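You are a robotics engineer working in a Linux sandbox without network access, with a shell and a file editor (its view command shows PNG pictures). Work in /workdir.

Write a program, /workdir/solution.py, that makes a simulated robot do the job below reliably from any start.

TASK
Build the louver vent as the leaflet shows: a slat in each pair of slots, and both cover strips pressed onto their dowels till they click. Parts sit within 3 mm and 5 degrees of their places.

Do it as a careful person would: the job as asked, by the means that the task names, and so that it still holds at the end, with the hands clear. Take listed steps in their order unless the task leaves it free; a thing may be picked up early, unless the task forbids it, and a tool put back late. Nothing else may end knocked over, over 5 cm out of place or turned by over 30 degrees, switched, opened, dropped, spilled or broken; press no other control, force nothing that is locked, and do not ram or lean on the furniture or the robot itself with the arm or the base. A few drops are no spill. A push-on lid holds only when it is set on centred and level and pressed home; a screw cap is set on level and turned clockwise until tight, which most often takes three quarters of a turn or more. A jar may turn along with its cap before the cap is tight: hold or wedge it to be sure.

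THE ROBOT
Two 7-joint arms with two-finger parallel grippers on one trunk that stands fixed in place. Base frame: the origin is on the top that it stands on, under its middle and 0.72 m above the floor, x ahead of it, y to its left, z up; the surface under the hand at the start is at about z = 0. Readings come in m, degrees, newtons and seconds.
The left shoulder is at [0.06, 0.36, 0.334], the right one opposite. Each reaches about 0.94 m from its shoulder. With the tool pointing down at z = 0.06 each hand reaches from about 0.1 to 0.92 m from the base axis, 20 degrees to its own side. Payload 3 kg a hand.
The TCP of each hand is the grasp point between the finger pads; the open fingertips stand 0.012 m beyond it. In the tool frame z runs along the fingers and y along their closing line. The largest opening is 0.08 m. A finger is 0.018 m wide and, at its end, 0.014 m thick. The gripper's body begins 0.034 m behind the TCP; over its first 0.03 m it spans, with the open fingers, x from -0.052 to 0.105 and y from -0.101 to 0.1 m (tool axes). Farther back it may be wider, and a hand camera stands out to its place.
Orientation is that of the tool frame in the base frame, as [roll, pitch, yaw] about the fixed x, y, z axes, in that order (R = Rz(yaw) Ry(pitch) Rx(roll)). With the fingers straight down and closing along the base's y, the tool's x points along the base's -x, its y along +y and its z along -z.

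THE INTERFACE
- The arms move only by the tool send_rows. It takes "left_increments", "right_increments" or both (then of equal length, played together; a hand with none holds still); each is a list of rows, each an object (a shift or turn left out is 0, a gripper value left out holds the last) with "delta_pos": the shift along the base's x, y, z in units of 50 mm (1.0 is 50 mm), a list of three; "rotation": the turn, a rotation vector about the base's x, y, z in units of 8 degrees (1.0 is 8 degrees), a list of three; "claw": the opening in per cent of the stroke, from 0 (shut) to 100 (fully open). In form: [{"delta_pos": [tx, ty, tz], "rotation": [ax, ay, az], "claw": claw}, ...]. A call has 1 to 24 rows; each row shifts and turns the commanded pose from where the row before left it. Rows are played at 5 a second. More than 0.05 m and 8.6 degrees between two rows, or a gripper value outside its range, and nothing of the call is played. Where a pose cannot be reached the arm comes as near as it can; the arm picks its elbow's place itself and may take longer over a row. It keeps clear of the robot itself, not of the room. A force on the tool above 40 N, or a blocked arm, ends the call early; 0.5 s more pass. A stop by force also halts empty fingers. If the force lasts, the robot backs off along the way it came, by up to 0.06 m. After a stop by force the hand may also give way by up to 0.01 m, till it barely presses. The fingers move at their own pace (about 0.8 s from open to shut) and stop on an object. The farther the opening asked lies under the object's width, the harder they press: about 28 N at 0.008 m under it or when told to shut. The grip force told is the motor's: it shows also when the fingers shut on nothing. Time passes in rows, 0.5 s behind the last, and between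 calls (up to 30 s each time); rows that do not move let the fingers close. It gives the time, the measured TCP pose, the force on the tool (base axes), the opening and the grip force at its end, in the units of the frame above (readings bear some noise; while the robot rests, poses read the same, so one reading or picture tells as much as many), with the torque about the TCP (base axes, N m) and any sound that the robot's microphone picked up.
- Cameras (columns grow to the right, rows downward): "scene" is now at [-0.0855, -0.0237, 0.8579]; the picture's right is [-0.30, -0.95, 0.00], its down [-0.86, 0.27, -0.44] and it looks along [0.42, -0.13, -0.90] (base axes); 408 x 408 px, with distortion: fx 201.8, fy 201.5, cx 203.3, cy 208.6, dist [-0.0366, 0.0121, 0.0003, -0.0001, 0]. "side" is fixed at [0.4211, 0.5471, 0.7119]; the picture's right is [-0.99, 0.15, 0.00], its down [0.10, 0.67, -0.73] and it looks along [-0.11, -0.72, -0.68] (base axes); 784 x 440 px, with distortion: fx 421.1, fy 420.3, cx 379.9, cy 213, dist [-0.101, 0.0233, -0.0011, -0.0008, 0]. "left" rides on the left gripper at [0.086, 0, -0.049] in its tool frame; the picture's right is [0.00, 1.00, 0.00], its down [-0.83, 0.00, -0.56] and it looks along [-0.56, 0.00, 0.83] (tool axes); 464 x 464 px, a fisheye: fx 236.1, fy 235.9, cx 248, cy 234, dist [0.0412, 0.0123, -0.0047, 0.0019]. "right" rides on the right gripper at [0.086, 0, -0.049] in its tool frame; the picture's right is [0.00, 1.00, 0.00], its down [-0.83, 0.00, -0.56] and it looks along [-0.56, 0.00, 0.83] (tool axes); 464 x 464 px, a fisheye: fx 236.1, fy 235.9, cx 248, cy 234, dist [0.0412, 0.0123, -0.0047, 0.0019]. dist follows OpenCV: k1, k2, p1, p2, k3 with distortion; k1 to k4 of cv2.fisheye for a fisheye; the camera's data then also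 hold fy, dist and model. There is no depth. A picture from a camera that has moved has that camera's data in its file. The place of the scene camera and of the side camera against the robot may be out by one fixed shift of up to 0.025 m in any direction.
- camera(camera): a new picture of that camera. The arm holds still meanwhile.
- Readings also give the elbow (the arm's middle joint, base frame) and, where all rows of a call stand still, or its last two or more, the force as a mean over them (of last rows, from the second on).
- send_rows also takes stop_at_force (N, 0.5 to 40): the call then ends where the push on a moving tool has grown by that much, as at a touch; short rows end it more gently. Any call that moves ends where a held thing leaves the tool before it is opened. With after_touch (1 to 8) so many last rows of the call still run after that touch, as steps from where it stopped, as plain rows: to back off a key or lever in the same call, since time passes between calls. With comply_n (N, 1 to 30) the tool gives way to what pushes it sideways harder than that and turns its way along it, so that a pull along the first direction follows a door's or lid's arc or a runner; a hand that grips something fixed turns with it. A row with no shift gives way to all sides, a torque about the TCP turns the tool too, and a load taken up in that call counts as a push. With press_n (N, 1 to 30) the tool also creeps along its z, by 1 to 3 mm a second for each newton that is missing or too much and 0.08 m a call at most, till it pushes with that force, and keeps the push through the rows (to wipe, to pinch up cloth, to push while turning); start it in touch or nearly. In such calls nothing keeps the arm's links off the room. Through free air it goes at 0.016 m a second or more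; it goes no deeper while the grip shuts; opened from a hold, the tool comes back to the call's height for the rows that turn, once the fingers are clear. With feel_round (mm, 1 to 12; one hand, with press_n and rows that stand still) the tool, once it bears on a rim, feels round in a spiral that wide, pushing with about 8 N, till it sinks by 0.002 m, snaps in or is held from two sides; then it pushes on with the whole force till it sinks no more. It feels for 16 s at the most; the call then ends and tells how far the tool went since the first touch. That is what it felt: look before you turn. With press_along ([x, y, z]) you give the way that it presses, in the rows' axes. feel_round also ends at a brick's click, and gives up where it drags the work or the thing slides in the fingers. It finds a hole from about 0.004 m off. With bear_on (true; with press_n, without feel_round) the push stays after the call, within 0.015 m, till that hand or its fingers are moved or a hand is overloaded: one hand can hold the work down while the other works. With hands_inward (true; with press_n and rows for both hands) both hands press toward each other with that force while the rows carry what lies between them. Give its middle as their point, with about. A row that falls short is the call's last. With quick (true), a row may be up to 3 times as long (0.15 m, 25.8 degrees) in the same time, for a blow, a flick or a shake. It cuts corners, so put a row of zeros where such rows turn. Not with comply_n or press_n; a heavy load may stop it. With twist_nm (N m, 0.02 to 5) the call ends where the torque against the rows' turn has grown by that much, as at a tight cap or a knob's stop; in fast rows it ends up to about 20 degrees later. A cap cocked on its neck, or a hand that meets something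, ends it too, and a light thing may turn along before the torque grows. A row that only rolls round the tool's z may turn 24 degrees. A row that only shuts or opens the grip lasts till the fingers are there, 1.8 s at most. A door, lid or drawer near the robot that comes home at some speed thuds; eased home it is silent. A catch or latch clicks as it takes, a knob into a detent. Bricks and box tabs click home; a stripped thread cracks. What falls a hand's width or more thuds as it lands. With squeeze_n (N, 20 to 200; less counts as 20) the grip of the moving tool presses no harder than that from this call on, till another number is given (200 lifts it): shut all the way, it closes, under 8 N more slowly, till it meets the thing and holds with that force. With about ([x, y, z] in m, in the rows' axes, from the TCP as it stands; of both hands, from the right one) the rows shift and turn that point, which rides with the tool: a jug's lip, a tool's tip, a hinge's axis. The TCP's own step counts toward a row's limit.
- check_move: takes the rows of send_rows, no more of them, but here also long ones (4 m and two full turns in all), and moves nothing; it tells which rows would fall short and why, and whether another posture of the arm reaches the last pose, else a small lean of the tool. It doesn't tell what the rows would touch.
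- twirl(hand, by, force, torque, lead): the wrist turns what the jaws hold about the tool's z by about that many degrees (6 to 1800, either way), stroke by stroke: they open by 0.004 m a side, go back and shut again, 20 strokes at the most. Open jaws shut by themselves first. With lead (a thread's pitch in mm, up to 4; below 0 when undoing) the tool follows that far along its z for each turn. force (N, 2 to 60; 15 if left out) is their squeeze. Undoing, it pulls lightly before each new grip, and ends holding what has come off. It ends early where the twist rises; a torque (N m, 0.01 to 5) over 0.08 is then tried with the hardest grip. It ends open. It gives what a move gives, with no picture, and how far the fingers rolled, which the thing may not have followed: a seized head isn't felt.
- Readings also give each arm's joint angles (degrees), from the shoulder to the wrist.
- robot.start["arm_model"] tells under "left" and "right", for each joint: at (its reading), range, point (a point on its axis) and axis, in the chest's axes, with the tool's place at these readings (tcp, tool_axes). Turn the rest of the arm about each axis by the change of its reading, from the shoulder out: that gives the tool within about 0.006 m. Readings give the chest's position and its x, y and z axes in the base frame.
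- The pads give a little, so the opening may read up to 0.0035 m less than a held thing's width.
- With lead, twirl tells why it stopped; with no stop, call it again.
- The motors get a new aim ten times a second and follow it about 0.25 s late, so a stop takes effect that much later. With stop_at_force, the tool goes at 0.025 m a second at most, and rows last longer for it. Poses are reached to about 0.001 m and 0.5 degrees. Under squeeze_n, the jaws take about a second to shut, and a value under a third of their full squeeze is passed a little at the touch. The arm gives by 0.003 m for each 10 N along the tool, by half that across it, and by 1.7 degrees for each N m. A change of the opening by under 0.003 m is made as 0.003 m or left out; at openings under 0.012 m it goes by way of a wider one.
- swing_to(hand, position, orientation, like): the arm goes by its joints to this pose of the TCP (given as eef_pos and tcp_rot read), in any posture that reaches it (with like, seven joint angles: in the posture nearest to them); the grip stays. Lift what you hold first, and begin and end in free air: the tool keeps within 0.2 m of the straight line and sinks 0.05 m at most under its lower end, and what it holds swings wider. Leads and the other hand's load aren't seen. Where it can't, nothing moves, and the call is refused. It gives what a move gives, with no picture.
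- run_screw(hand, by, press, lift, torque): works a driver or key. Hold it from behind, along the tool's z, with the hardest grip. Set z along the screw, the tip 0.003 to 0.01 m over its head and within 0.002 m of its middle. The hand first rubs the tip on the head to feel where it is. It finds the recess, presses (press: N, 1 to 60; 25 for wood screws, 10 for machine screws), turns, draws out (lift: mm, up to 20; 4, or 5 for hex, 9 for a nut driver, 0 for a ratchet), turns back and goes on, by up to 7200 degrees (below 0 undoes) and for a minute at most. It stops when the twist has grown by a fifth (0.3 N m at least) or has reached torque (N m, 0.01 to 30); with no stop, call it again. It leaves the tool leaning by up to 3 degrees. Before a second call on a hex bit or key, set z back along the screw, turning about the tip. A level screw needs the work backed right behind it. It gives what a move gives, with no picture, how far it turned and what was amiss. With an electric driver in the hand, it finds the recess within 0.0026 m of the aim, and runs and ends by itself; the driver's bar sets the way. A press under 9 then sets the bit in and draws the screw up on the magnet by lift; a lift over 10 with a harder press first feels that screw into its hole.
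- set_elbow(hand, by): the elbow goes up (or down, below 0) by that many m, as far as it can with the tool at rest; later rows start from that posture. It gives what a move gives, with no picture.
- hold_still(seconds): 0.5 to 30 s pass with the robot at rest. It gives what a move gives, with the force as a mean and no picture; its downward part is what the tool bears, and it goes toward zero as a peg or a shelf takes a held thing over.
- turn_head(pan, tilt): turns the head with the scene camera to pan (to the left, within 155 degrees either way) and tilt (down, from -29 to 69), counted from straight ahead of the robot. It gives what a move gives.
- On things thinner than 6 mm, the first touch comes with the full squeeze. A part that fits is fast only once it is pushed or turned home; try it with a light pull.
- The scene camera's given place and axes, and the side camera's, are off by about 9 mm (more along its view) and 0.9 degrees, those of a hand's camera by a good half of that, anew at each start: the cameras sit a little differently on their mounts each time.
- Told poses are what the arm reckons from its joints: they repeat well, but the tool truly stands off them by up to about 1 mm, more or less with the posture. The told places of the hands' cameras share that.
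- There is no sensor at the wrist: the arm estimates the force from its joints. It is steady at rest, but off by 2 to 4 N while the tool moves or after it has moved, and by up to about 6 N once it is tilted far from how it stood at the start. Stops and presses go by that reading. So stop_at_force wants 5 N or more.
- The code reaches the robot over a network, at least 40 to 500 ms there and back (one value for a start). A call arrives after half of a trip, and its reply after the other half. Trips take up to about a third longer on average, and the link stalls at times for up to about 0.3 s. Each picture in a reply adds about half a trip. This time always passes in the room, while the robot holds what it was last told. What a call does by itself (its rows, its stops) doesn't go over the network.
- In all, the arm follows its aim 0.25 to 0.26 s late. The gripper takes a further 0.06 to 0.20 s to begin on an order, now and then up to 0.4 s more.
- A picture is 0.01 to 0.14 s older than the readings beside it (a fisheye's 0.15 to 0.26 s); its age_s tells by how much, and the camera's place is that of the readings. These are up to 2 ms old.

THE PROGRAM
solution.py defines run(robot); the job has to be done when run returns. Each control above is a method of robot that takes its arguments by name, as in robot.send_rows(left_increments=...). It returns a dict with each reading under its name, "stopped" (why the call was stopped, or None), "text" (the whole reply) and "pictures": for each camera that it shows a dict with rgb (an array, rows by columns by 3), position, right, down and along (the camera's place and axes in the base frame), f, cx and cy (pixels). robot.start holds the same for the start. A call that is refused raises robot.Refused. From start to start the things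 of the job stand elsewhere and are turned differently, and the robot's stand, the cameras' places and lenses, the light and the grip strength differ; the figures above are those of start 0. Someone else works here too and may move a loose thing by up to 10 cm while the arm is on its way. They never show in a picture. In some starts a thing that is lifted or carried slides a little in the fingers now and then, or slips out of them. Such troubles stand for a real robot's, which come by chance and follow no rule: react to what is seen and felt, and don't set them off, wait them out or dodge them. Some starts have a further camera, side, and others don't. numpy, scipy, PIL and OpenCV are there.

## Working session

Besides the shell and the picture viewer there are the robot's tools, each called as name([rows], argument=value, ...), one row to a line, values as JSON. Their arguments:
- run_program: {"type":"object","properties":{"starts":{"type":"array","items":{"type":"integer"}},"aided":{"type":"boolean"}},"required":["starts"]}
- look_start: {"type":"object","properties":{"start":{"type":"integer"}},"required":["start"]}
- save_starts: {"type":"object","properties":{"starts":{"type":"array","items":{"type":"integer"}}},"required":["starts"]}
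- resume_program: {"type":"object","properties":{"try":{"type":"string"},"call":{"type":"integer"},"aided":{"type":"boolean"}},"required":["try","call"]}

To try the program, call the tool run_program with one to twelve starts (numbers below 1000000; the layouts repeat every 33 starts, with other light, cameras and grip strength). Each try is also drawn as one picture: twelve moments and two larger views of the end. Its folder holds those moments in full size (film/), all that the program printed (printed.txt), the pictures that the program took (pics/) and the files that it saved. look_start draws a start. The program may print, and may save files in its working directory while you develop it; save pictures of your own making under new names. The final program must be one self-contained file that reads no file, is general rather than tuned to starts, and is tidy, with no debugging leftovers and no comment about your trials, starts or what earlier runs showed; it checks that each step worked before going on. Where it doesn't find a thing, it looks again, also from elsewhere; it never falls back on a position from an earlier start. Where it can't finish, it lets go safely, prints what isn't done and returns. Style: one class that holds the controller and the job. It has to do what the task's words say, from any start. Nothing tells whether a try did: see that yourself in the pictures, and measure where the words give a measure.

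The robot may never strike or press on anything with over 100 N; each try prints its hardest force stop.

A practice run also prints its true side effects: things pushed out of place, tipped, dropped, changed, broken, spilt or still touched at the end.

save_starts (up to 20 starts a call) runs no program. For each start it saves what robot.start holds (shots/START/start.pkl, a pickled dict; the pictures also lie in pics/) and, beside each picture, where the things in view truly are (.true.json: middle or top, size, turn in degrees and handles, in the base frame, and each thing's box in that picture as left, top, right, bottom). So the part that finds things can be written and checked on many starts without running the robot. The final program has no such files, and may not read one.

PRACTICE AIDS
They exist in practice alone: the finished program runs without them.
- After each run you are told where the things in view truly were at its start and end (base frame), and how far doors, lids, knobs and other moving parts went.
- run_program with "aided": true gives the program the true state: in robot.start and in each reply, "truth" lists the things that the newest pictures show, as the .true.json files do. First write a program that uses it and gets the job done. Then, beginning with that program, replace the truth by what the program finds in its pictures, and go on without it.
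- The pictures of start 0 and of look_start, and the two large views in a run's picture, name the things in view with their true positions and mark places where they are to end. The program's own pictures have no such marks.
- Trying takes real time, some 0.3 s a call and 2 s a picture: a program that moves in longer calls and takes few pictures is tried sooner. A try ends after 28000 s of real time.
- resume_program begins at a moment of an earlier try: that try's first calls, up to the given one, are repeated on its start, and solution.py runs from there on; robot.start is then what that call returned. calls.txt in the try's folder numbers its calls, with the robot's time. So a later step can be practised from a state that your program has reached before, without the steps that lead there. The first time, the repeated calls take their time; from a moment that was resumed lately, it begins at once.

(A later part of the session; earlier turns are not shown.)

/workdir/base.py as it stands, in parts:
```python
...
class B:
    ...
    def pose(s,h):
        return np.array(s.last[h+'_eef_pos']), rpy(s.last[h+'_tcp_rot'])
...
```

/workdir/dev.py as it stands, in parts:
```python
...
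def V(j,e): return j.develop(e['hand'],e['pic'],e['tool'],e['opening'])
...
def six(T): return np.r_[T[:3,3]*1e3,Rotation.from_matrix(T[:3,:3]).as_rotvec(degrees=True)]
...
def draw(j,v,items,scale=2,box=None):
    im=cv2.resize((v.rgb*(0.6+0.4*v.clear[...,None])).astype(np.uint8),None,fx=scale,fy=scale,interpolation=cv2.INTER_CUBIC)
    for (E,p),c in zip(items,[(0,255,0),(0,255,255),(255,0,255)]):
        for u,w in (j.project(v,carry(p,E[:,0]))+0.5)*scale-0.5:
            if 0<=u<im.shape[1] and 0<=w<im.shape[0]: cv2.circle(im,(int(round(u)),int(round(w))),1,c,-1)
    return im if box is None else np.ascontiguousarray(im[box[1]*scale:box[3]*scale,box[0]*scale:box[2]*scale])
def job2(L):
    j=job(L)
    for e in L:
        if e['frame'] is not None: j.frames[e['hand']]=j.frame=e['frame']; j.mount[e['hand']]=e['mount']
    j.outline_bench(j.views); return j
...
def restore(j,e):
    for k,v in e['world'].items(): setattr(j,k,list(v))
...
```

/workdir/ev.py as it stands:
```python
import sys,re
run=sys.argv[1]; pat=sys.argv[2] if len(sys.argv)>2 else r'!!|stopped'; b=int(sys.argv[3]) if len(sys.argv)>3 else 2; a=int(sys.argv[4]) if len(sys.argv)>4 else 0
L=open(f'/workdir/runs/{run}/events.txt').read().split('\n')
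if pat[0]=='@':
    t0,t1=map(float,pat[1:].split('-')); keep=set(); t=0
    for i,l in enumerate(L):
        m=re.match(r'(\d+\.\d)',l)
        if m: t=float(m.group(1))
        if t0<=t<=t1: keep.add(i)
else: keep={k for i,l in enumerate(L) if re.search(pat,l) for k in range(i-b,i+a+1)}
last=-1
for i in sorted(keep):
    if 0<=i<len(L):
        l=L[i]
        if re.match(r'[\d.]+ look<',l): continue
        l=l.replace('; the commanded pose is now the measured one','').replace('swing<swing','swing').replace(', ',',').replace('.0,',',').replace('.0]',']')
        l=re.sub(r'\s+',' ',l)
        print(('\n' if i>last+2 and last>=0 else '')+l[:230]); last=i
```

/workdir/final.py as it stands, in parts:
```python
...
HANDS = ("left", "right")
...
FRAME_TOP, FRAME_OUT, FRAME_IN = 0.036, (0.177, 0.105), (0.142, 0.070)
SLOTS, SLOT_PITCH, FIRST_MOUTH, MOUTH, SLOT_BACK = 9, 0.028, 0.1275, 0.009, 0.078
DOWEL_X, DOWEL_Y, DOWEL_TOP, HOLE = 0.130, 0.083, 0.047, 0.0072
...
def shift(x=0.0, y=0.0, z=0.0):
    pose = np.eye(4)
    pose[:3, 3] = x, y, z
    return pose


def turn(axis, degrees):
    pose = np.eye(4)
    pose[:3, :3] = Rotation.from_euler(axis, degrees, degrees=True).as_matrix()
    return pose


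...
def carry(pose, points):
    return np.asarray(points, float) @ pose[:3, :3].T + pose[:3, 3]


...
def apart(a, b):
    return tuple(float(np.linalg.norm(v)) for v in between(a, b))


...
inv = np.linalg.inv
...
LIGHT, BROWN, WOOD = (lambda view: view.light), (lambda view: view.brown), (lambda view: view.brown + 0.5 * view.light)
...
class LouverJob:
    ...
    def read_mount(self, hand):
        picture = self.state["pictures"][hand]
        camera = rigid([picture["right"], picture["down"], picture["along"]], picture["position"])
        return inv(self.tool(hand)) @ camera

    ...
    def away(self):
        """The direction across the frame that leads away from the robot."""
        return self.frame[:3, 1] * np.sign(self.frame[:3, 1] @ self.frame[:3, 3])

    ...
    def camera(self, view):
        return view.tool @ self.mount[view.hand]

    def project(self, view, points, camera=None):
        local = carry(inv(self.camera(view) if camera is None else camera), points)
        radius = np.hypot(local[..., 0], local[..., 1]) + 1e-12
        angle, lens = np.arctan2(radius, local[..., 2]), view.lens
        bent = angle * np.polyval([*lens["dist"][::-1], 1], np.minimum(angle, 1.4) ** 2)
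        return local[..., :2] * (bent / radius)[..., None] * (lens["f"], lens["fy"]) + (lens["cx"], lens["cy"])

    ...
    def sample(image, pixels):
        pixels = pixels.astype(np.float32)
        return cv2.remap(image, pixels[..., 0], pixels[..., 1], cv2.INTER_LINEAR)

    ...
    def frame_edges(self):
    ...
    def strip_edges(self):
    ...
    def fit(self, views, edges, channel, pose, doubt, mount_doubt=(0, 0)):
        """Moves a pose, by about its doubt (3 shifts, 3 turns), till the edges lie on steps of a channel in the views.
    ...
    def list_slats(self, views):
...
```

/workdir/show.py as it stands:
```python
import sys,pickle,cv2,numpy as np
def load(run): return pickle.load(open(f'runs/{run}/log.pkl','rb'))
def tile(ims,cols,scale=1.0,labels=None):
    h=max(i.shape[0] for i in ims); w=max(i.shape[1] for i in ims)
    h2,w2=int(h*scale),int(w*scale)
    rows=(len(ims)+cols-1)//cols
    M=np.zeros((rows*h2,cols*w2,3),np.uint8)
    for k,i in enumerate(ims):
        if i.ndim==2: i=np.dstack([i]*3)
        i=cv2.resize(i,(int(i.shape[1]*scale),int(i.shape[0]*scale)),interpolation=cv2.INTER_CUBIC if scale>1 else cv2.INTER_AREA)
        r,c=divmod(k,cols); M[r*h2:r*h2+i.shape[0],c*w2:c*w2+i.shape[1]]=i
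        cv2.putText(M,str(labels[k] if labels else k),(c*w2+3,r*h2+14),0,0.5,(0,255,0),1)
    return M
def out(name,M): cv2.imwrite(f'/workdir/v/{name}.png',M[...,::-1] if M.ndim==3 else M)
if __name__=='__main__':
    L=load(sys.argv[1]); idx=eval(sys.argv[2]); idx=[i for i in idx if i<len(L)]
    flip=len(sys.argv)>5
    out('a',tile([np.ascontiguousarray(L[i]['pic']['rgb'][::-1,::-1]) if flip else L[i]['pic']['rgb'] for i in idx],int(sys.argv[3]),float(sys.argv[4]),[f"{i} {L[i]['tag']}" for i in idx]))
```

```bash
cd /workdir && python3 ev.py 018_start23 'HIT' 12 8; echo; python3 ev.py 018_start9 '@318-352' | head -50
```

```text
386.4 move<set_strip<build_strips r [528.4,-30.9,71.1] [179.7,-0.3,-90.4] F=[-0.4,-0.6,1.2] o=0.0251 q=[41,29,-5,122,5,30,-58] 
387.7 move<settle<set_strip r [528.5,-30.7,64.5] [179.8,-0.3,-90.4] F=[-0.9,-0.4,1.2] o=0.0251 q=[41,30,-5,121,5,30,-58] 
388.8 move<settle<set_strip r [528.6,-29.7,65] [179.8,-0.3,-90.4] F=[-0.8,-1.1,1.2] o=0.0251 q=[41,30,-5,121,5,30,-58] 
390.0 move<settle<set_strip r [528.1,-29.8,65.2] [179.8,-0.6,-90.1] F=[-0.9,-0.4,1.1] o=0.0251 q=[41,30,-5,121,5,30,-58] 
391.2 move<settle<set_strip r [528.2,-29.7,64.8] [179.8,-0.6,-90.1] F=[-0.9,-0.9,1] o=0.0251 q=[41,30,-5,121,5,30,-58] 
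393.0 move<set_strip<build_strips r [528.5,-29.5,50.9] [179.9,-0.4,-90.1] F=[-1.2,0.5,4.2] o=0.0251 q=[40,32,-5,121,5,28,-58] 
394.5 grip<set_strip<build_strips r [527.6,-29.4,48.8] [-180,-0.4,-90.1] F=[-0.7,-0.3,0.7] o=0.0341 q=[40,32,-5,121,5,28,-58] 
395.7 move<set_strip<build_strips r [528.2,-29.8,74] [-180,-0.4,-90.1] F=[-0.9,-0.8,-0.2] o=0.0341 q=[40,28,-5,122,4,30,-58] 
396.9 grip<press_strip<build_strips r [527.9,-29.8,73.9] [179.9,-0.4,-90.1] F=[-0.7,-0.8,-0.3] o=0.0 q=[40,28,-5,122,4,30,-57] 
398.3 move<press_strip<build_strips r [527.9,19.1,63.7] [179.8,-0.1,-90.2] F=[0.2,-1.8,0.7] o=0.0 q=[43,33,-4,115,4,32,-54] 
400.9 press_strip<build_strips<run r [529.3,20,60.2] [-180,0,-90.2] F=[-8.4,-6.8,28.8] o=0.0 q=[43,34,-4,115,4,32,-53] ['heard: snap']
401.8 move<press_strip<build_strips r [528.9,19.7,60.3] [-180,0,-90.2] F=[0.2,-0.9,2.2] o=0.0 q=[43,34,-4,115,4,32,-53] ['stopped in row 2 (right hand): the force on the tool passed its limit at 40 N (the readings are from after t
!! HIT move<press_strip<build_strips
403.1 grip<fetch<fetch_strip r [528.9,19.6,60.1] [-180,0,-90.2] F=[0,-1,0.5] o=0.034 q=[43,34,-4,115,4,32,-53] 
404.9 move<withdraw<travel r [445.3,19.9,125.3] [-179.8,0,-90.2] F=[0.7,-2.7,1.9] o=0.034 q=[47,18,-2,129,1,33,-46] 
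406.5 swing<travel<fetch r [225.6,-85.2,124.6] [-179.8,-19.8,-78] F=[-0.1,-0.2,1.5] o=0.034 q=[58,-6,5,160,-18,43,-24] 
408.1 move<travel<fetch r [137.3,-84.7,76.7] [-179.9,-20,-78] F=[-0.4,-0.9,2.4] o=0.034 q=[68,1,8,164,-15,35,-11] 
408.9 look#55 fetch right
 fit n=144 met=1.00 [ 1.3 -0.5 0. ] [ 0. -0. -1.]
410.3 move<take<fetch r [136.5,-82,42.1] [180,-19.9,-79] F=[-0.1,-1.5,2.3] o=0.034 q=[68,9,7,162,-20,29,-6] 

318.2 move<settle<insert_slat r [455.1,-52.8,73.1] [150.8,-4.9,-177.4] F=[0.9,-0.5,-1.8] o=0.0053 q=[15,22,21,137,62,22,-26] 
319.4 move<settle<insert_slat r [456.2,-53.2,73.5] [150.7,-4.9,-177.4] F=[0,0,-0.1] o=0.0053 q=[15,22,21,137,62,22,-26] 
320.5 move<settle<insert_slat r [455.5,-53.1,73.9] [150.8,-4.9,-177.4] F=[0.2,-0.9,-0.5] o=0.0053 q=[15,22,21,137,62,22,-26] 
321.9 move<insert_slat<build_slats r [455,-47.3,63.1] [150.6,-4.5,-177.3] F=[-5.2,-3.4,7.4] o=0.0053 q=[15,24,22,136,64,21,-28] 
322.7 look#44 entered right
 fit n=112 met=0.00 [-0. -0.1 0.2] [ 0.1 -0.3 -0.1]
324.7 grip<insert_slat<build_slats r [454.9,-47.1,63.1] [150.6,-4.5,-177.2] F=[0.3,-0.6,-0.6] o=0.0124 q=[15,24,22,136,64,21,-28] 
325.5 insert_slat<build_slats<run r [454.9,-47.1,63.1] [150.6,-4.5,-177.2] F=[0.2,-0.6,-0.6] o=0.0124 q=[15,24,22,136,64,21,-28] 
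326.6 move<insert_slat<build_slats r [455.1,-58.6,82.1] [150.4,-5,-177.1] F=[1.3,-0.1,-1.5] o=0.0124 q=[14,20,21,138,62,24,-26] 
327.8 move<slat_is_home<build_slats r [455.6,-17.9,124.8] [150.5,-5,-177.2] F=[-0.7,-0.3,-1.5] o=0.0124 q=[18,16,21,136,56,26,-15] 
328.6 look#45 slat_is_home right
 fit n=390 met=0.89 [-0.2 0.1 -0.3] [ 0.1 0. -0. ]
329.9 grip<fetch<fetch_strip l [340.2,359.9,499.7] [-180,-19.8,-180] F=[-1.7,0.2,-1.4] o=0.0344 q=[0,-35,0,125,0,110,0] 
330.9 move<withdraw<park r [445.2,-17.9,124.8] [150.4,-4.9,-177.2] F=[1.8,0.3,-0.9] o=0.0124 q=[18,15,22,138,57,25,-16] 
333.6 swing<park<travel r [339.6,-360.2,500.1] [180,-19.9,180] F=[1.7,-0.1,-0.8] o=0.0124 q=[0,-35,0,125,0,110,0] 
336.2 swing<travel<fetch l [265.5,-148.2,124.8] [-180,0,86] F=[-1,1.8,-0.8] o=0.0344 q=[66,19,2,128,-1,33,-25] 
337.4 move<travel<fetch l [265.5,-148.1,73] [-180,0.1,86.1] F=[0.6,1.5,0.8] o=0.0344 q=[66,26,2,127,-2,27,-25] 
338.2 look#46 fetch left
 fit n=144 met=0.50 [-0.3 1.7 -0.1] [-0. -0. 0.1]
!! locate_strip x
339.5 move<withdraw<park l [265.3,-148,124.5] [-180,0.2,86.1] F=[-1.1,1.3,-0.8] o=0.0344 q=[65,19,3,128,-2,33,-25] 
342.1 swing<park<survey l [340.4,359.9,500.3] [-180,-19.9,179.9] F=[-1.5,1.8,-0.2] o=0.0344 q=[0,-35,0,125,0,110,0] 
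342.9 look#47 survey left
343.8 look#48 survey right
345.8 grip<fetch<fetch_strip l [340.6,359.9,500.2] [-180,-19.9,179.9] F=[-1.3,1,-0.1] o=0.0344 q=[0,-35,0,125,0,110,0] 
348.4 swing<travel<fetch l [267.8,-148.1,124.8] [180,-0.1,83.8] F=[-0.6,0.6,-0.7] o=0.0344 q=[66,19,2,128,-1,34,-28] 
349.5 move<travel<fetch l [268.6,-147.5,73.2] [-179.9,0,83.9] F=[-1,1,-0.3] o=0.0344 q=[65,26,2,127,-2,27,-27] 
350.3 look#49 fetch left
 fit n=144 met=0.50 [-2.1 0.9 -0.1] [-0. -0. 0.]
!! locate_strip x
351.6 move<withdraw<park l [268.4,-147.1,125.2] [-180,0,83.9] F=[-0.6,1.1,0.2] o=0.0344 q=[64,19,3,128,-2,34,-27] 
```

```bash
cd /workdir && cat > t3.py <<'E'
from dev import *
L=load('018_start10'); j=job2(L); e=L[-1]; restore(j,e)
print(j.frames.keys(), len(j.slats), [(i,x['tag']) for i,x in enumerate(L)][:14])
j.list_slats(j.views); print([np.round(s[:3,3],3) for s in j.slats])
for e in L[2:12]:
    print(e['tag'],e['hand'],[round(f[3],2) for f in e['fits']])
E
python3 t3.py; python3 ev.py 018_start10 '@0-60' | head -70
```

```text
dict_keys(['left']) 0 [(0, 'survey'), (1, 'survey'), (2, 'calibrate'), (3, 'calibrate'), (4, 'calibrate'), (5, 'calibrate'), (6, 'calibrate'), (7, 'calibrate'), (8, 'calibrate'), (9, 'calibrate'), (10, 'fetch'), (11, 'present'), (12, 'entered'), (13, 'slat_is_home')]
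[array([0.47, 0.14, 0.05]), array([0.44, 0.25, 0.05]), array([0.46, 0.18, 0.05]), array([0.45, 0.21, 0.05]), array([ 0.45, -0.53,  0.05]), array([ 0.46, -0.49,  0.05]), array([ 0.43, -0.56,  0.05]), array([ 0.47, -0.46,  0.05]), array([ 0.49, -0.43,  0.05]), array([ 0.49, -0.48,  0.05])]
calibrate left []
calibrate left []
calibrate left []
calibrate left [np.float64(0.62), np.float64(0.62), np.float64(0.62), np.float64(0.62), np.float64(0.62), np.float64(0.96), np.float64(0.96), np.float64(0.96), np.float64(0.96), np.float64(0.95), np.float64(0.92), np.float64(0.92)]
calibrate right []
calibrate right []
calibrate right []
calibrate right [np.float64(0.32), np.float64(0.49), np.float64(0.51), np.float64(0.52), np.float64(0.23), np.float64(0.63), np.float64(0.46), np.float64(0.56), np.float64(0.56), np.float64(0.54), np.float64(0.6), np.float64(0.6)]
fetch left [np.float64(0.6)]
present left [np.float64(0.93), np.float64(0.93), np.float64(0.98)]
2.1 swing<park<survey l [339.8,360.1,500] [-179.7,-19.6,179.6] F=[-1.1,-0.6,-0.9] o=0.0801 q=[0,-36,0,125,0,110,0] 
4.0 swing<park<survey r [340.1,-359.9,499.8] [180,-19.6,179.9] F=[0.1,0.7,-0.3] o=0.0801 q=[0,-36,0,125,0,110,0] 
4.8 look#0 survey left
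5.9 look#1 survey right
8.7 swing<travel<calibrate l [394.7,-128.6,239.5] [179.7,-10.2,-178.2] F=[-0.1,-0.3,1] o=0.0801 q=[52,16,1,110,9,60,50] 
9.6 look#2 calibrate left
11.6 swing<travel<calibrate l [392.8,-78.6,140.2] [-180,-9.9,142.1] F=[-0.8,-1.2,0.7] o=0.0801 q=[50,21,2,119,2,50,12] 
12.5 look#3 calibrate left
15.3 swing<travel<calibrate l [396.3,-178.7,139.8] [179.9,-10,-138] F=[-1.2,-0.3,-0.2] o=0.0801 q=[57,29,-1,109,16,42,87] 
16.2 look#4 calibrate left
19.4 swing<travel<calibrate l [391.8,-58.7,125] [-154.8,-9.1,177.6] F=[-0.1,-0.2,-2] o=0.0801 q=[48,16,2,134,56,28,0] 
20.2 look#5 calibrate left
 fit n=390 met=0.62 [-1.3 -0.8 22.7] [ 0.3 -0.6 0.3]
 fit n=390 met=0.62 [-1.3 -0.8 16.8] [ 0.3 -0.6 0.3]
 fit n=390 met=0.62 [-1.3 -0.8 10.8] [ 0.3 -0.6 0.3]
24.1 swing<park<travel l [339.5,360.5,500.7] [-179.8,-19.8,-179.8] F=[-1.4,-0.7,-0.4] o=0.0801 q=[0,-35,0,125,0,110,0] 
26.3 swing<travel<calibrate r [395.9,-129.8,239.7] [-179.8,-10.2,179.8] F=[-0.2,-0.4,1.1] o=0.0801 q=[31,-12,2,145,7,56,28] 
27.1 look#6 calibrate right
29.1 swing<travel<calibrate r [395.1,-180.1,139.6] [179.9,-10.1,-140.1] F=[-1,0.4,1.7] o=0.0801 q=[30,-2,-2,153,-3,39,-9] 
30.0 look#7 calibrate right
32.8 swing<travel<calibrate r [395.3,-79.6,140] [-179.8,-9.8,139.6] F=[-1.2,-0.8,-0.4] o=0.0801 q=[34,3,4,148,18,33,64] 
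33.6 look#8 calibrate right
36.8 swing<travel<calibrate r [395.6,-199.5,125.7] [154.6,-9.2,-176.1] F=[-0.1,0.6,0.3] o=0.0801 q=[23,-2,-4,157,48,37,-25] 
37.6 look#9 calibrate right
 fit n=390 met=0.32 [-1.1 -7.9 10.1] [ 0.3 0.7 -0. ]
 fit n=390 met=0.49 [-0. 8.3 4.2] [ 0.2 1.3 -0. ]
 fit n=390 met=0.51 [ 0.1 8.2 -1.6] [0.2 1.3 0. ]
42.5 grip<fetch<fetch_slat l [339.9,360.1,500.4] [-179.9,-20,-179.9] F=[-1.6,-0.5,-0.2] o=0.026 q=[0,-35,0,125,0,110,0] 
45.1 swing<park<travel r [339,-360.1,499.7] [180,-19.9,179.9] F=[-0.3,0.4,0] o=0.0801 q=[0,-36,0,125,0,110,0] 
48.8 swing<travel<fetch l [396.6,138.1,124.8] [180,-5.8,15] F=[1.1,-0.6,-0.1] o=0.026 q=[29,0,4,158,-13,19,-120] 
50.4 move<travel<fetch l [464.1,137.6,87.6] [180,-5.8,15.1] F=[-0.4,-1.2,1.4] o=0.026 q=[27,13,1,147,-15,16,-123] 
51.3 look#10 fetch left
 fit n=124 met=0.60 [-2. -0. 0.1] [ 0. 0. -0.4]
52.7 move<take<fetch l [468,132.5,72.3] [179.9,-5.8,15.6] F=[0.2,-1.8,1.3] o=0.026 q=[30,17,-2,145,-14,14,-122] 
54.0 move<settle<take l [467.8,132.8,68.4] [179.9,-5.8,15.6] F=[0,-0.8,0.7] o=0.026 q=[30,17,-2,145,-14,14,-122] 
55.2 move<settle<take l [467.8,131.7,68.8] [179.9,-5.8,15.6] F=[0.2,-0.7,0.4] o=0.026 q=[30,17,-2,145,-14,14,-122] 
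56.5 move<settle<take l [467.9,133,68.6] [-179.7,-6.1,15.1] F=[0.2,-1.9,0.5] o=0.026 q=[31,17,-3,145,-15,14,-122] 
57.8 move<settle<take l [467.7,132.7,68.3] [179.9,-6.2,15.4] F=[-0.1,-1.9,1] o=0.026 q=[31,17,-3,145,-15,13,-122] 
59.4 move<take<fetch l [468.2,132.3,47.4] [179.9,-6.2,15.4] F=[0.2,-1.7,0.9] o=0.026 q=[32,21,-4,144,-16,10,-120] 
```

```bash
cd /workdir && cat > t3.py <<'E'
from dev import *
L=load('018_start10'); j=job2(L)
j.mount['right']=j.read_mount('right')
e=L[9]; v=V(j,L[6])
for f in e['fits']: print(round(f[3],2), six(inv(j.frame)@f[1]), six(inv(j.frame)@f[2]))
ims=[draw(j,v,[(e['fits'][5][0],e['fits'][5][1]),(e['fits'][5][0],e['fits'][5][2])],2,(60,60,420,400))]
L2=load('018_start9'); j2=job2(L2)
for i in (46,):
    e=L2[i]; v=V(j2,e); ims.append(draw(j2,v,[(e['fits'][0][0],e['fits'][0][2])],2,(60,0,420,400)))
out('a',tile(ims,2))
E
python3 t3.py
```

```text
0.32 [ -8.    -2.   -12.03  -0.     0.01  -0.  ] [-9.14 -9.92 -1.98  0.29  0.69 -0.02]
0.49 [-8.   -2.   -6.03 -0.    0.01 -0.  ] [-8.04  6.31 -1.85  0.24  1.28 -0.03]
0.51 [-8.   -2.   -0.03 -0.    0.01 -0.  ] [-7.86  6.16 -1.63  0.2   1.34  0.03]
0.52 [-8.   -2.    5.97 -0.    0.01 -0.  ] [ 1.35  5.76 -2.75  0.29 -0.54 -0.2 ]
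0.23 [-8.   -2.   11.97 -0.    0.01 -0.  ] [ 0.25  5.22  0.29 -0.41  0.18 -0.47]
0.63 [ -8.    -2.   -12.03   0.01   0.   180.  ] [ -2.19   5.79 -12.16   1.96  -0.37 179.91]
0.46 [ -8.    -2.    -6.03   0.01   0.   180.  ] [ -8.53   6.42  -2.03   1.7   -0.5  179.89]
0.56 [ -8.    -2.    -0.03   0.01   0.   180.  ] [  2.26   5.94  -2.6    0.25  -0.72 179.79]
0.56 [ -8.    -2.     5.97   0.01   0.   180.  ] [  2.29   5.94  -2.56   0.28  -0.72 179.79]
0.54 [ -8.    -2.    11.97   0.01   0.   180.  ] [  2.32   5.94  -2.45   0.36  -0.72 179.77]
0.6 [ -2.19   5.79  -0.03   0.01   0.   179.93] [   0.72    0.44   -0.02   -0.01   -0.   -179.73]
0.6 [   0.72    0.44   -0.03   -0.01   -0.   -179.73] [   0.76    0.42   -0.02   -0.01   -0.   -179.7 ]
```

View /workdir/v/a.png

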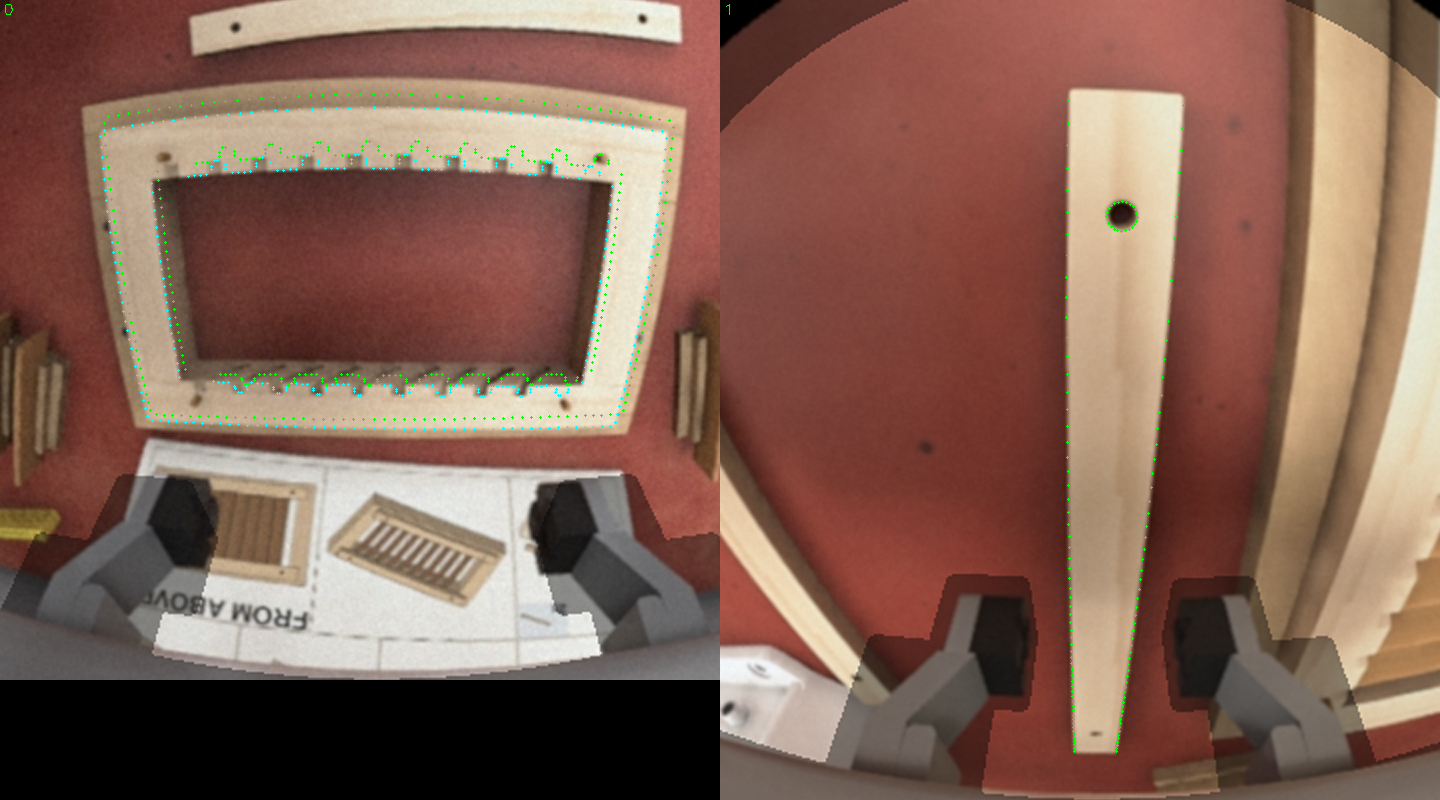

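```bash
cd /workdir && cat > t4.py <<'E'
from dev import *
import glob,os
runs=[os.path.basename(p) for p in sorted(glob.glob('runs/01[5-9]_*')+glob.glob('runs/0[2-9]*'))]
def flipcue(j,v,pose):
    out=[]
    for e in (1,-1):
        P=[[(e*FIRST_MOUTH+dx,s*0.074,FRAME_TOP) for dx in (-0.003,0,0.003)]+[(e*(FIRST_MOUTH-0.014)+dx,s*0.074,FRAME_TOP) for dx in (-0.003,0,0.003)] for s in (-1,1)]
        l=j.sample(v.light,j.project(v,carry(pose,np.array(P))))
        out.append((l[:,3:].mean()-l[:,:3].mean()))
    return out
for r in runs:
    L=load(r); j=job2(L); ref=j.frames.get('left',j.frame)
    for h in HANDS:
        es=[e for e in L if e['tag']=='calibrate' and e['hand']==h]
        if not es: continue
        j.mount[h]=j.read_mount(h); vs=[V(j,e) for e in es]; E=j.frame_edges()
        c=es[-1]['fits'][2][1]
        t=time.time()
        F=[j.fit(vs[:1],E,LIGHT,c@shift(x,y,z)@turn('z',fl),(0.004,0.004,0.004,0.7,0.7,1)) for fl in (0,180) for x in (-.008,0,.008) for y in (-.008,0,.008) for z in (-.01,0,.01)]
        F.sort(key=lambda f:-f.met); dt=time.time()-t
        good=[f for f in F if f.pose[:3,0]@ref[:3,0]>0]; bad=[f for f in F if f.pose[:3,0]@ref[:3,0]<0]
        print(r,h[0],len(vs),'start',six(inv(good[0].pose)@c)[:3].round(0),'good %.2f n=%d'%(good[0].met,sum(apart(f.pose,good[0].pose)[0]<0.002 for f in good)),six(inv(ref)@good[0].pose).round(1),'bad %.2f'%bad[0].met,np.round(flipcue(j,vs[0],good[0].pose),2),np.round(flipcue(j,vs[0],bad[0].pose),2),'final %.2f'%es[-1]['fits'][-1][3],'%.1fs'%dt)
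E
python3 t4.py
```

```text
015_start0 l 4 start [-2. -6.  5.] good 0.96 n=9 [ 1.9  1.6 -4.4  0.1 -0.6  0. ] bad 0.82 [0.21 0.01] [0.01 0.18] final 0.92 2.2s
015_start0 r 4 start [ 0. -6. -1.] good 0.95 n=10 [-4.1 -2.3  1.  -0.5  0.1 -0.1] bad 0.64 [0.22 0.01] [0.01 0.22] final 0.89 2.1s
016_start1 l 4 start [-0. -6.  1.] good 0.99 n=9 [ 5.8 -5.5 -1.4  0.1 -0.1 -0.1] bad 0.86 [0.24 0.03] [0.03 0.21] final 0.92 2.0s
016_start1 r 4 start [-1. -5.  1.] good 0.99 n=11 [ 4.7  2.6 -1.3 -0.1 -0.3  0.4] bad 0.86 [0.27 0.04] [0.03 0.23] final 0.94 2.1s
016_start13 l 4 start [-2. -5. -4.] good 0.95 n=12 [-0.1 -1.9  3.5 -0.1  0.5  0.2] bad 0.64 [0.24 0.01] [0.01 0.24] final 0.96 2.7s
016_start13 r 4 start [-2. -6.  4.] good 0.97 n=9 [-3.7 -0.2 -4.   0.4  0.2 -0.6] bad 0.63 [0.22 0.02] [0.02 0.22] final 0.88 2.5s
016_start16 l 4 start [ 1. -5. -3.] good 0.96 n=13 [ 6.1  5.7  3.5  0.3 -0.6  0.1] bad 0.76 [0.24 0.02] [0.01 0.22] final 0.95 2.5s
016_start16 r 4 start [-2. -8. 10.] good 0.98 n=7 [  4.1  -0.1 -10.   -0.5  -0.4  -0.5] bad 0.80 [0.23 0.01] [0.01 0.2 ] final 0.88 2.3s
016_start28 l 3 start [-2. -7.  3.] good 0.97 n=9 [-5.7 -6.6 -2.7 -0.3  0.4  0.1] bad 0.62 [0.18 0.03] [0.03 0.18] final 0.90 2.4s
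016_start28 r 4 start [-1. -4. -1.] good 0.84 n=9 [-2.9 -4.1  1.4 -0.3 -0.1 -0.4] bad 0.75 [0.18 0.  ] [-0.    0.16] final 0.85 2.5s
016_start3 l 4 start [-3. -9. 11.] good 0.99 n=5 [  1.3  -4.5 -11.1  -0.    0.2  -0.3] bad 0.62 [0.17 0.01] [0.01 0.16] final 0.92 2.5s
016_start3 r 4 start [-0. -4. -4.] good 0.98 n=13 [ 6.  -2.3  3.7  0.1 -0.5 -0. ] bad 0.87 [0.31 0.02] [0.02 0.28] final 0.95 2.4s
016_start7 l 4 start [-0. -5. -3.] good 0.92 n=11 [ 1.  -1.8  3.5  0.1 -0.3 -0.1] bad 0.72 [0.19 0.  ] [0.   0.17] final 0.94 2.5s
016_start7 r 4 start [-3. -7.  7.] good 0.94 n=6 [-2.8 -1.  -6.8 -0.6  0.5  0.6] bad 0.63 [0.22 0.04] [0.03 0.21] final 0.89 2.3s
017_start1 l 4 start [-0. -6.  1.] good 0.98 n=9 [ 5.7 -5.1 -1.3  0.1 -0.1 -0.1] bad 0.64 [0.25 0.02] [0.02 0.25] final 0.95 2.4s
017_start1 r 4 start [-0. -5.  1.] good 0.98 n=10 [ 4.5  3.  -1.3  0.  -0.2  0.3] bad 0.82 [0.25 0.04] [0.04 0.21] final 0.95 2.3s
017_start3 l 4 start [-3. -9. 11.] good 0.97 n=5 [  0.4  -6.1 -11.1  -0.1   0.1  -0.2] bad 0.63 [0.22 0.01] [0.01 0.22] final 0.92 2.4s
017_start3 r 4 start [-0. -4. -4.] good 0.98 n=13 [ 5.  -3.9  3.7  0.1 -0.4  0. ] bad 0.87 [0.3  0.02] [0.02 0.29] final 0.95 2.4s
018_start10 l 4 start [ -1.  -1. -11.] good 0.96 n=17 [ -6.4 -10.2  10.7  -0.3   0.3   0.5] bad 0.62 [0.22 0.05] [0.04 0.22] final 0.92 2.4s
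018_start10 r 4 start [-6. -8. 12.] good 0.98 n=3 [ -2.5   5.8 -12.1   0.2   1.   -0.1] bad 0.63 [0.24 0.02] [0.02 0.25] final 0.60 2.4s
018_start13 l 4 start [-2. -5. -4.] good 0.95 n=12 [-0.1 -2.   3.5 -0.2  0.5  0.2] bad 0.64 [0.24 0.01] [0.01 0.24] final 0.97 2.6s
018_start13 r 4 start [-1. -6.  4.] good 0.98 n=9 [-3.2 -0.2 -4.   0.4  0.1 -0.6] bad 0.63 [0.21 0.01] [0.01 0.21] final 0.89 2.6s
018_start23 l 4 start [-0. -5. -2.] good 0.92 n=12 [-2.  -2.2  1.9 -0.   0.6  0. ] bad 0.65 [0.23 0.02] [0.02 0.23] final 0.89 2.4s
018_start23 r 4 start [-4. -7.  9.] good 0.98 n=6 [-4.   0.8 -8.6  0.5  0.1 -0.3] bad 0.64 [0.21 0.04] [0.04 0.21] final 0.87 2.5s
018_start9 l 4 start [-3. -7.  9.] good 0.95 n=4 [-1.8  0.5 -8.5 -0.1  0.  -0.3] bad 0.63 [0.24 0.01] [0.01 0.24] final 0.88 2.4s
018_start9 r 4 start [-1. -5. -1.] good 0.75 n=9 [ 6.8  1.   0.7  0.1 -0.9  0.2] bad 0.63 [0.19 0.  ] [0.   0.17] final 0.84 2.2s
```

```bash
cd /workdir && cat > t3.py <<'E'
from dev import *
ims=[];lab=[]
for r in ('018_start9','018_start23','018_start13','016_start16','016_start28','016_start3'):
    L=load(r); j=job2(L); n=0
    for i,e in enumerate(L):
        F=[f for f in e['fits'] if len(f[0])==144]
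        if not F or (r=='018_start9' and i>47) or n>=4: continue
        f=F[min(1,len(F)-1)]; v=V(j,e); u,w=j.project(v,carry(f[2],(DOWEL_X,0,0))).round().astype(int)
        if not 24<w<440: continue
        ims.append(draw(j,v,[(f[0][120:],f[2])],5,(u-20,w-20,u+20,w+20))); lab.append(f"{r[9:]} {e['tag']} {f[3]:.2f}"); n+=1
out('a',tile(ims,7,1,lab))
E
python3 t3.py
```

```text
(no output)
```

View /workdir/v/a.png

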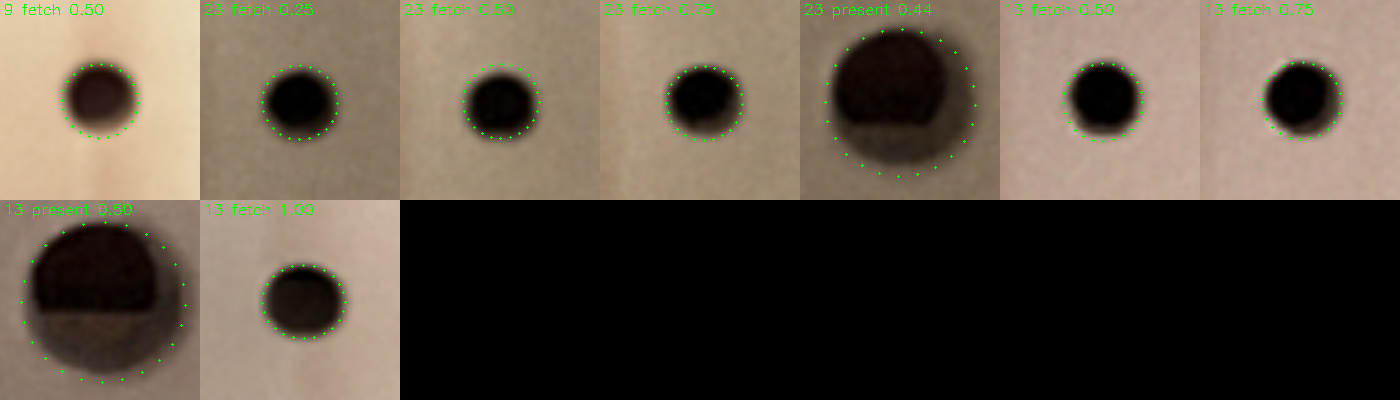

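```bash
cd /workdir && cat > t3.py <<'E'
from dev import *
import dev
for r in ('018_start9','018_start23','018_start13','016_start16','016_start28','016_start3','016_start1','016_start13'):
    L=load(r); j=job2(L); n=0
    for i,e in enumerate(L):
        F=[f for f in e['fits'] if len(f[0])>=144 and len(f[0])<200 and abs(f[0][:,0,0]).max()>0.15 and abs(f[0][:,0,0]).max()<0.165]
        if not F or (r=='018_start9' and i>47) or n>=5: continue
        f=F[min(1,len(F)-1)]; v=V(j,e); s=''; n+=1
        for d in (0.0062,0.0064,0.0066,0.0068,0.007,0.0072):
            dev.HOLE=d
            g=j.fit([v],j.strip_edges(),LIGHT,f[2],(0.002,0.001,0.0005 if e['tag']=='fetch' else 0.002,0.1,0.1 if e['tag']=='fetch' else 1,0.3))
            s+=' %.2f/%+.2f'%(g.met,(inv(f[2])@g.pose)[0,3]*1e3)
        print(r,i,e['tag'][:7].ljust(7),s)
E
python3 t3.py
cat > t4.py <<'E'
from dev import *
import glob,os
runs=[os.path.basename(p) for p in sorted(glob.glob('runs/01[5-9]_*')+glob.glob('runs/0[2-9]*'))]
for r in runs:
    L=load(r); j=job2(L); ref=j.frames.get('left',j.frame); s=r
    for h in HANDS:
        es=[e for e in L if e['tag']=='calibrate' and e['hand']==h]
        if not es: continue
        j.mount[h]=j.read_mount(h); vs=[V(j,e) for e in es]; E=j.frame_edges()
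        c=es[-1]['fits'][2][1]
        if c[:3,0]@ref[:3,0]<0: c=c@turn('z',180)
        ray=carry(c,(0,0,FRAME_TOP))-j.camera(vs[0])[:3,3]; ray/=-ray[2]
        F=[j.fit(vs[:1],E,LIGHT,shift(*(d*ray+g*j.away()))@c,(0.004,0.004,0.004,0.7,0.7,1)) for g in (0.003,0.008) for d in np.arange(-0.02,0.021,0.005)]
        b=max(F,key=lambda f:f.met)
        s+=' %s %.2f '%(h[0],b.met)+''.join('x' if apart(f.pose,b.pose)[0]<0.002 else '.' for f in F)
    print(s)
E
python3 t4.py
```

```text
018_start9 46 fetch    1.00/+0.46 1.00/+0.39 1.00/+0.36 1.00/+0.29 0.75/+0.13 0.50/-0.00
018_start23 46 fetch    1.00/-0.07 1.00/-0.17 1.00/-0.28 0.81/-0.35 0.69/-0.45 0.56/-0.59
018_start23 49 fetch    1.00/-0.47 1.00/-0.53 1.00/-0.58 0.81/-0.70 0.50/-0.18 0.50/-0.00
018_start23 52 fetch    1.00/+0.33 1.00/+0.30 1.00/+0.24 1.00/+0.20 1.00/+0.15 0.75/-0.00
018_start23 53 present  0.44/+0.47 0.50/+0.08 0.81/+0.22 0.81/+0.20 0.81/+0.13 0.44/-0.00
018_start23 54 present  0.44/+0.45 0.69/+0.10 0.87/+0.21 0.88/+0.19 0.81/+0.11 0.50/+0.00
018_start13 47 fetch    1.00/+0.42 1.00/+0.35 0.94/+0.30 0.94/+0.27 0.88/+0.13 0.50/-0.00
018_start13 50 fetch    1.00/+0.23 1.00/+0.25 1.00/+0.20 1.00/+0.14 0.88/+0.10 0.75/+0.01
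018_start13 51 present  0.56/-0.14 0.50/-0.03 0.83/+0.12 0.88/+0.17 0.89/+0.14 0.50/-0.00
018_start13 52 fetch    0.50/+0.39 0.62/+0.27 1.00/+0.12 1.00/+0.01 1.00/-0.04 1.00/-0.09
018_start13 53 present  0.44/+0.53 0.56/+0.43 0.83/+0.32 0.83/+0.26 0.84/+0.14 0.82/-0.00
016_start16 60 fetch_s  0.56/+0.30 1.00/+0.14 1.00/+0.03 1.00/+0.02 1.00/+0.00 1.00/-0.15
016_start16 61 inspect  0.50/+0.22 0.50/+0.11 0.50/-0.02 0.69/-0.15 0.73/-0.15 0.56/-0.04
016_start16 62 inspect  0.50/+0.21 0.50/+0.09 0.56/-0.04 0.71/-0.16 0.71/-0.17 0.56/-0.03
016_start16 63 inspect  0.50/+0.21 0.50/+0.10 0.56/-0.04 0.71/-0.17 0.73/-0.17 0.56/-0.04
016_start16 64 inspect  0.50/+0.19 0.50/+0.08 0.56/-0.06 0.69/-0.18 0.71/-0.18 0.56/-0.03
016_start28 56 fetch_s  0.75/+0.45 1.00/+0.35 1.00/+0.22 0.99/+0.15 0.94/+0.10 0.94/-0.00
016_start28 57 inspect  0.38/+0.49 0.31/+0.37 0.66/+0.09 0.67/+0.17 0.63/+0.22 0.44/-0.00
016_start28 58 fetch_s  0.50/+0.34 0.50/+0.23 0.94/+0.11 1.00/-0.05 1.00/-0.11 1.00/-0.15
016_start28 59 inspect  0.50/+0.51 0.50/+0.41 0.74/+0.30 0.72/+0.19 0.79/+0.08 0.74/-0.00
016_start3 48 fetch_s  0.50/+0.41 0.56/-0.26 1.00/-0.11 1.00/-0.00 1.00/+0.00 1.00/-0.00
016_start3 49 inspect  0.31/+0.09 0.62/-0.33 0.70/-0.22 0.75/-0.16 0.69/-0.06 0.62/+0.00
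016_start3 50 fetch_s  1.00/+0.20 1.00/+0.28 1.00/+0.28 1.00/+0.27 1.00/+0.18 0.62/+0.01
016_start3 51 inspect  0.50/-0.52 0.44/-0.39 0.81/-0.25 0.81/-0.21 0.69/-0.11 0.62/-0.00
016_start1 51 fetch_s  0.62/+0.36 0.94/+0.23 1.00/+0.09 1.00/+0.04 1.00/+0.01 1.00/-0.09
016_start1 52 inspect  0.50/+0.54 0.50/+0.44 0.65/+0.20 0.67/+0.22 0.74/+0.12 0.50/+0.01
016_start1 53 inspect  0.50/+0.11 0.56/-0.31 0.75/-0.18 0.80/-0.18 0.73/-0.15 0.50/+0.00
016_start1 54 inspect  0.50/+0.15 0.56/-0.34 0.68/-0.23 0.72/-0.17 0.68/-0.18 0.50/-0.01
016_start1 55 inspect  0.50/+0.21 0.56/-0.25 0.68/-0.07 0.71/-0.10 0.70/-0.18 0.50/-0.04
016_start13 51 fetch_s  1.00/+0.18 1.00/+0.12 1.00/+0.08 1.00/+0.04 1.00/-0.05 0.62/-0.20
016_start13 52 inspect  0.56/-0.14 0.56/-0.03 0.75/+0.08 0.86/+0.15 0.91/+0.13 0.56/-0.00
015_start0 l 0.96 ...xxxxxx....xxxxx r 0.95 ..xxxxxxx...xxxxxx
016_start1 l 0.99 ...xxxxxx...xxxxxx r 0.99 ...xxxxxx...xxxxxx
016_start13 l 0.95 ..xxxxxx...xxxxxx. r 0.97 ...xxxxxx....xxxxx
016_start16 l 0.96 ..xxxxxxx..xxxxxxx r 0.98 .....xxxx....xxxxx
016_start28 l 0.96 ...xxxxxx....xxxxx r 0.84 ..xxxxxxx...xxxxxx
016_start3 l 0.99 .....xxxx.....xxxx r 0.98 ..xxxxxx...xxxxxxx
016_start7 l 0.92 ..xxxxxx...xxxxxx. r 0.94 ....xxxxx.....xxxx
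017_start1 l 0.98 ...xxxxxx...xxxxxx r 0.98 ...xxxxxx...xxxxxx
017_start3 l 0.97 .....xxxx.....xxxx r 0.98 ..xxxxxx...xxxxxxx
018_start10 l 0.96 xxxxxxx...xxxxxx.. r 0.98 ......xxx......xxx
018_start13 l 0.95 ..xxxxxx...xxxxxx. r 0.98 ...xxxxxx....xxxxx
018_start23 l 0.92 ..xxxxxxx..xxxxxxx r 0.98 .....xxxx.....xxxx
018_start9 l 0.95 .....xxxx.....xxxx r 0.76 ...xxxxx....xxxxxx
```

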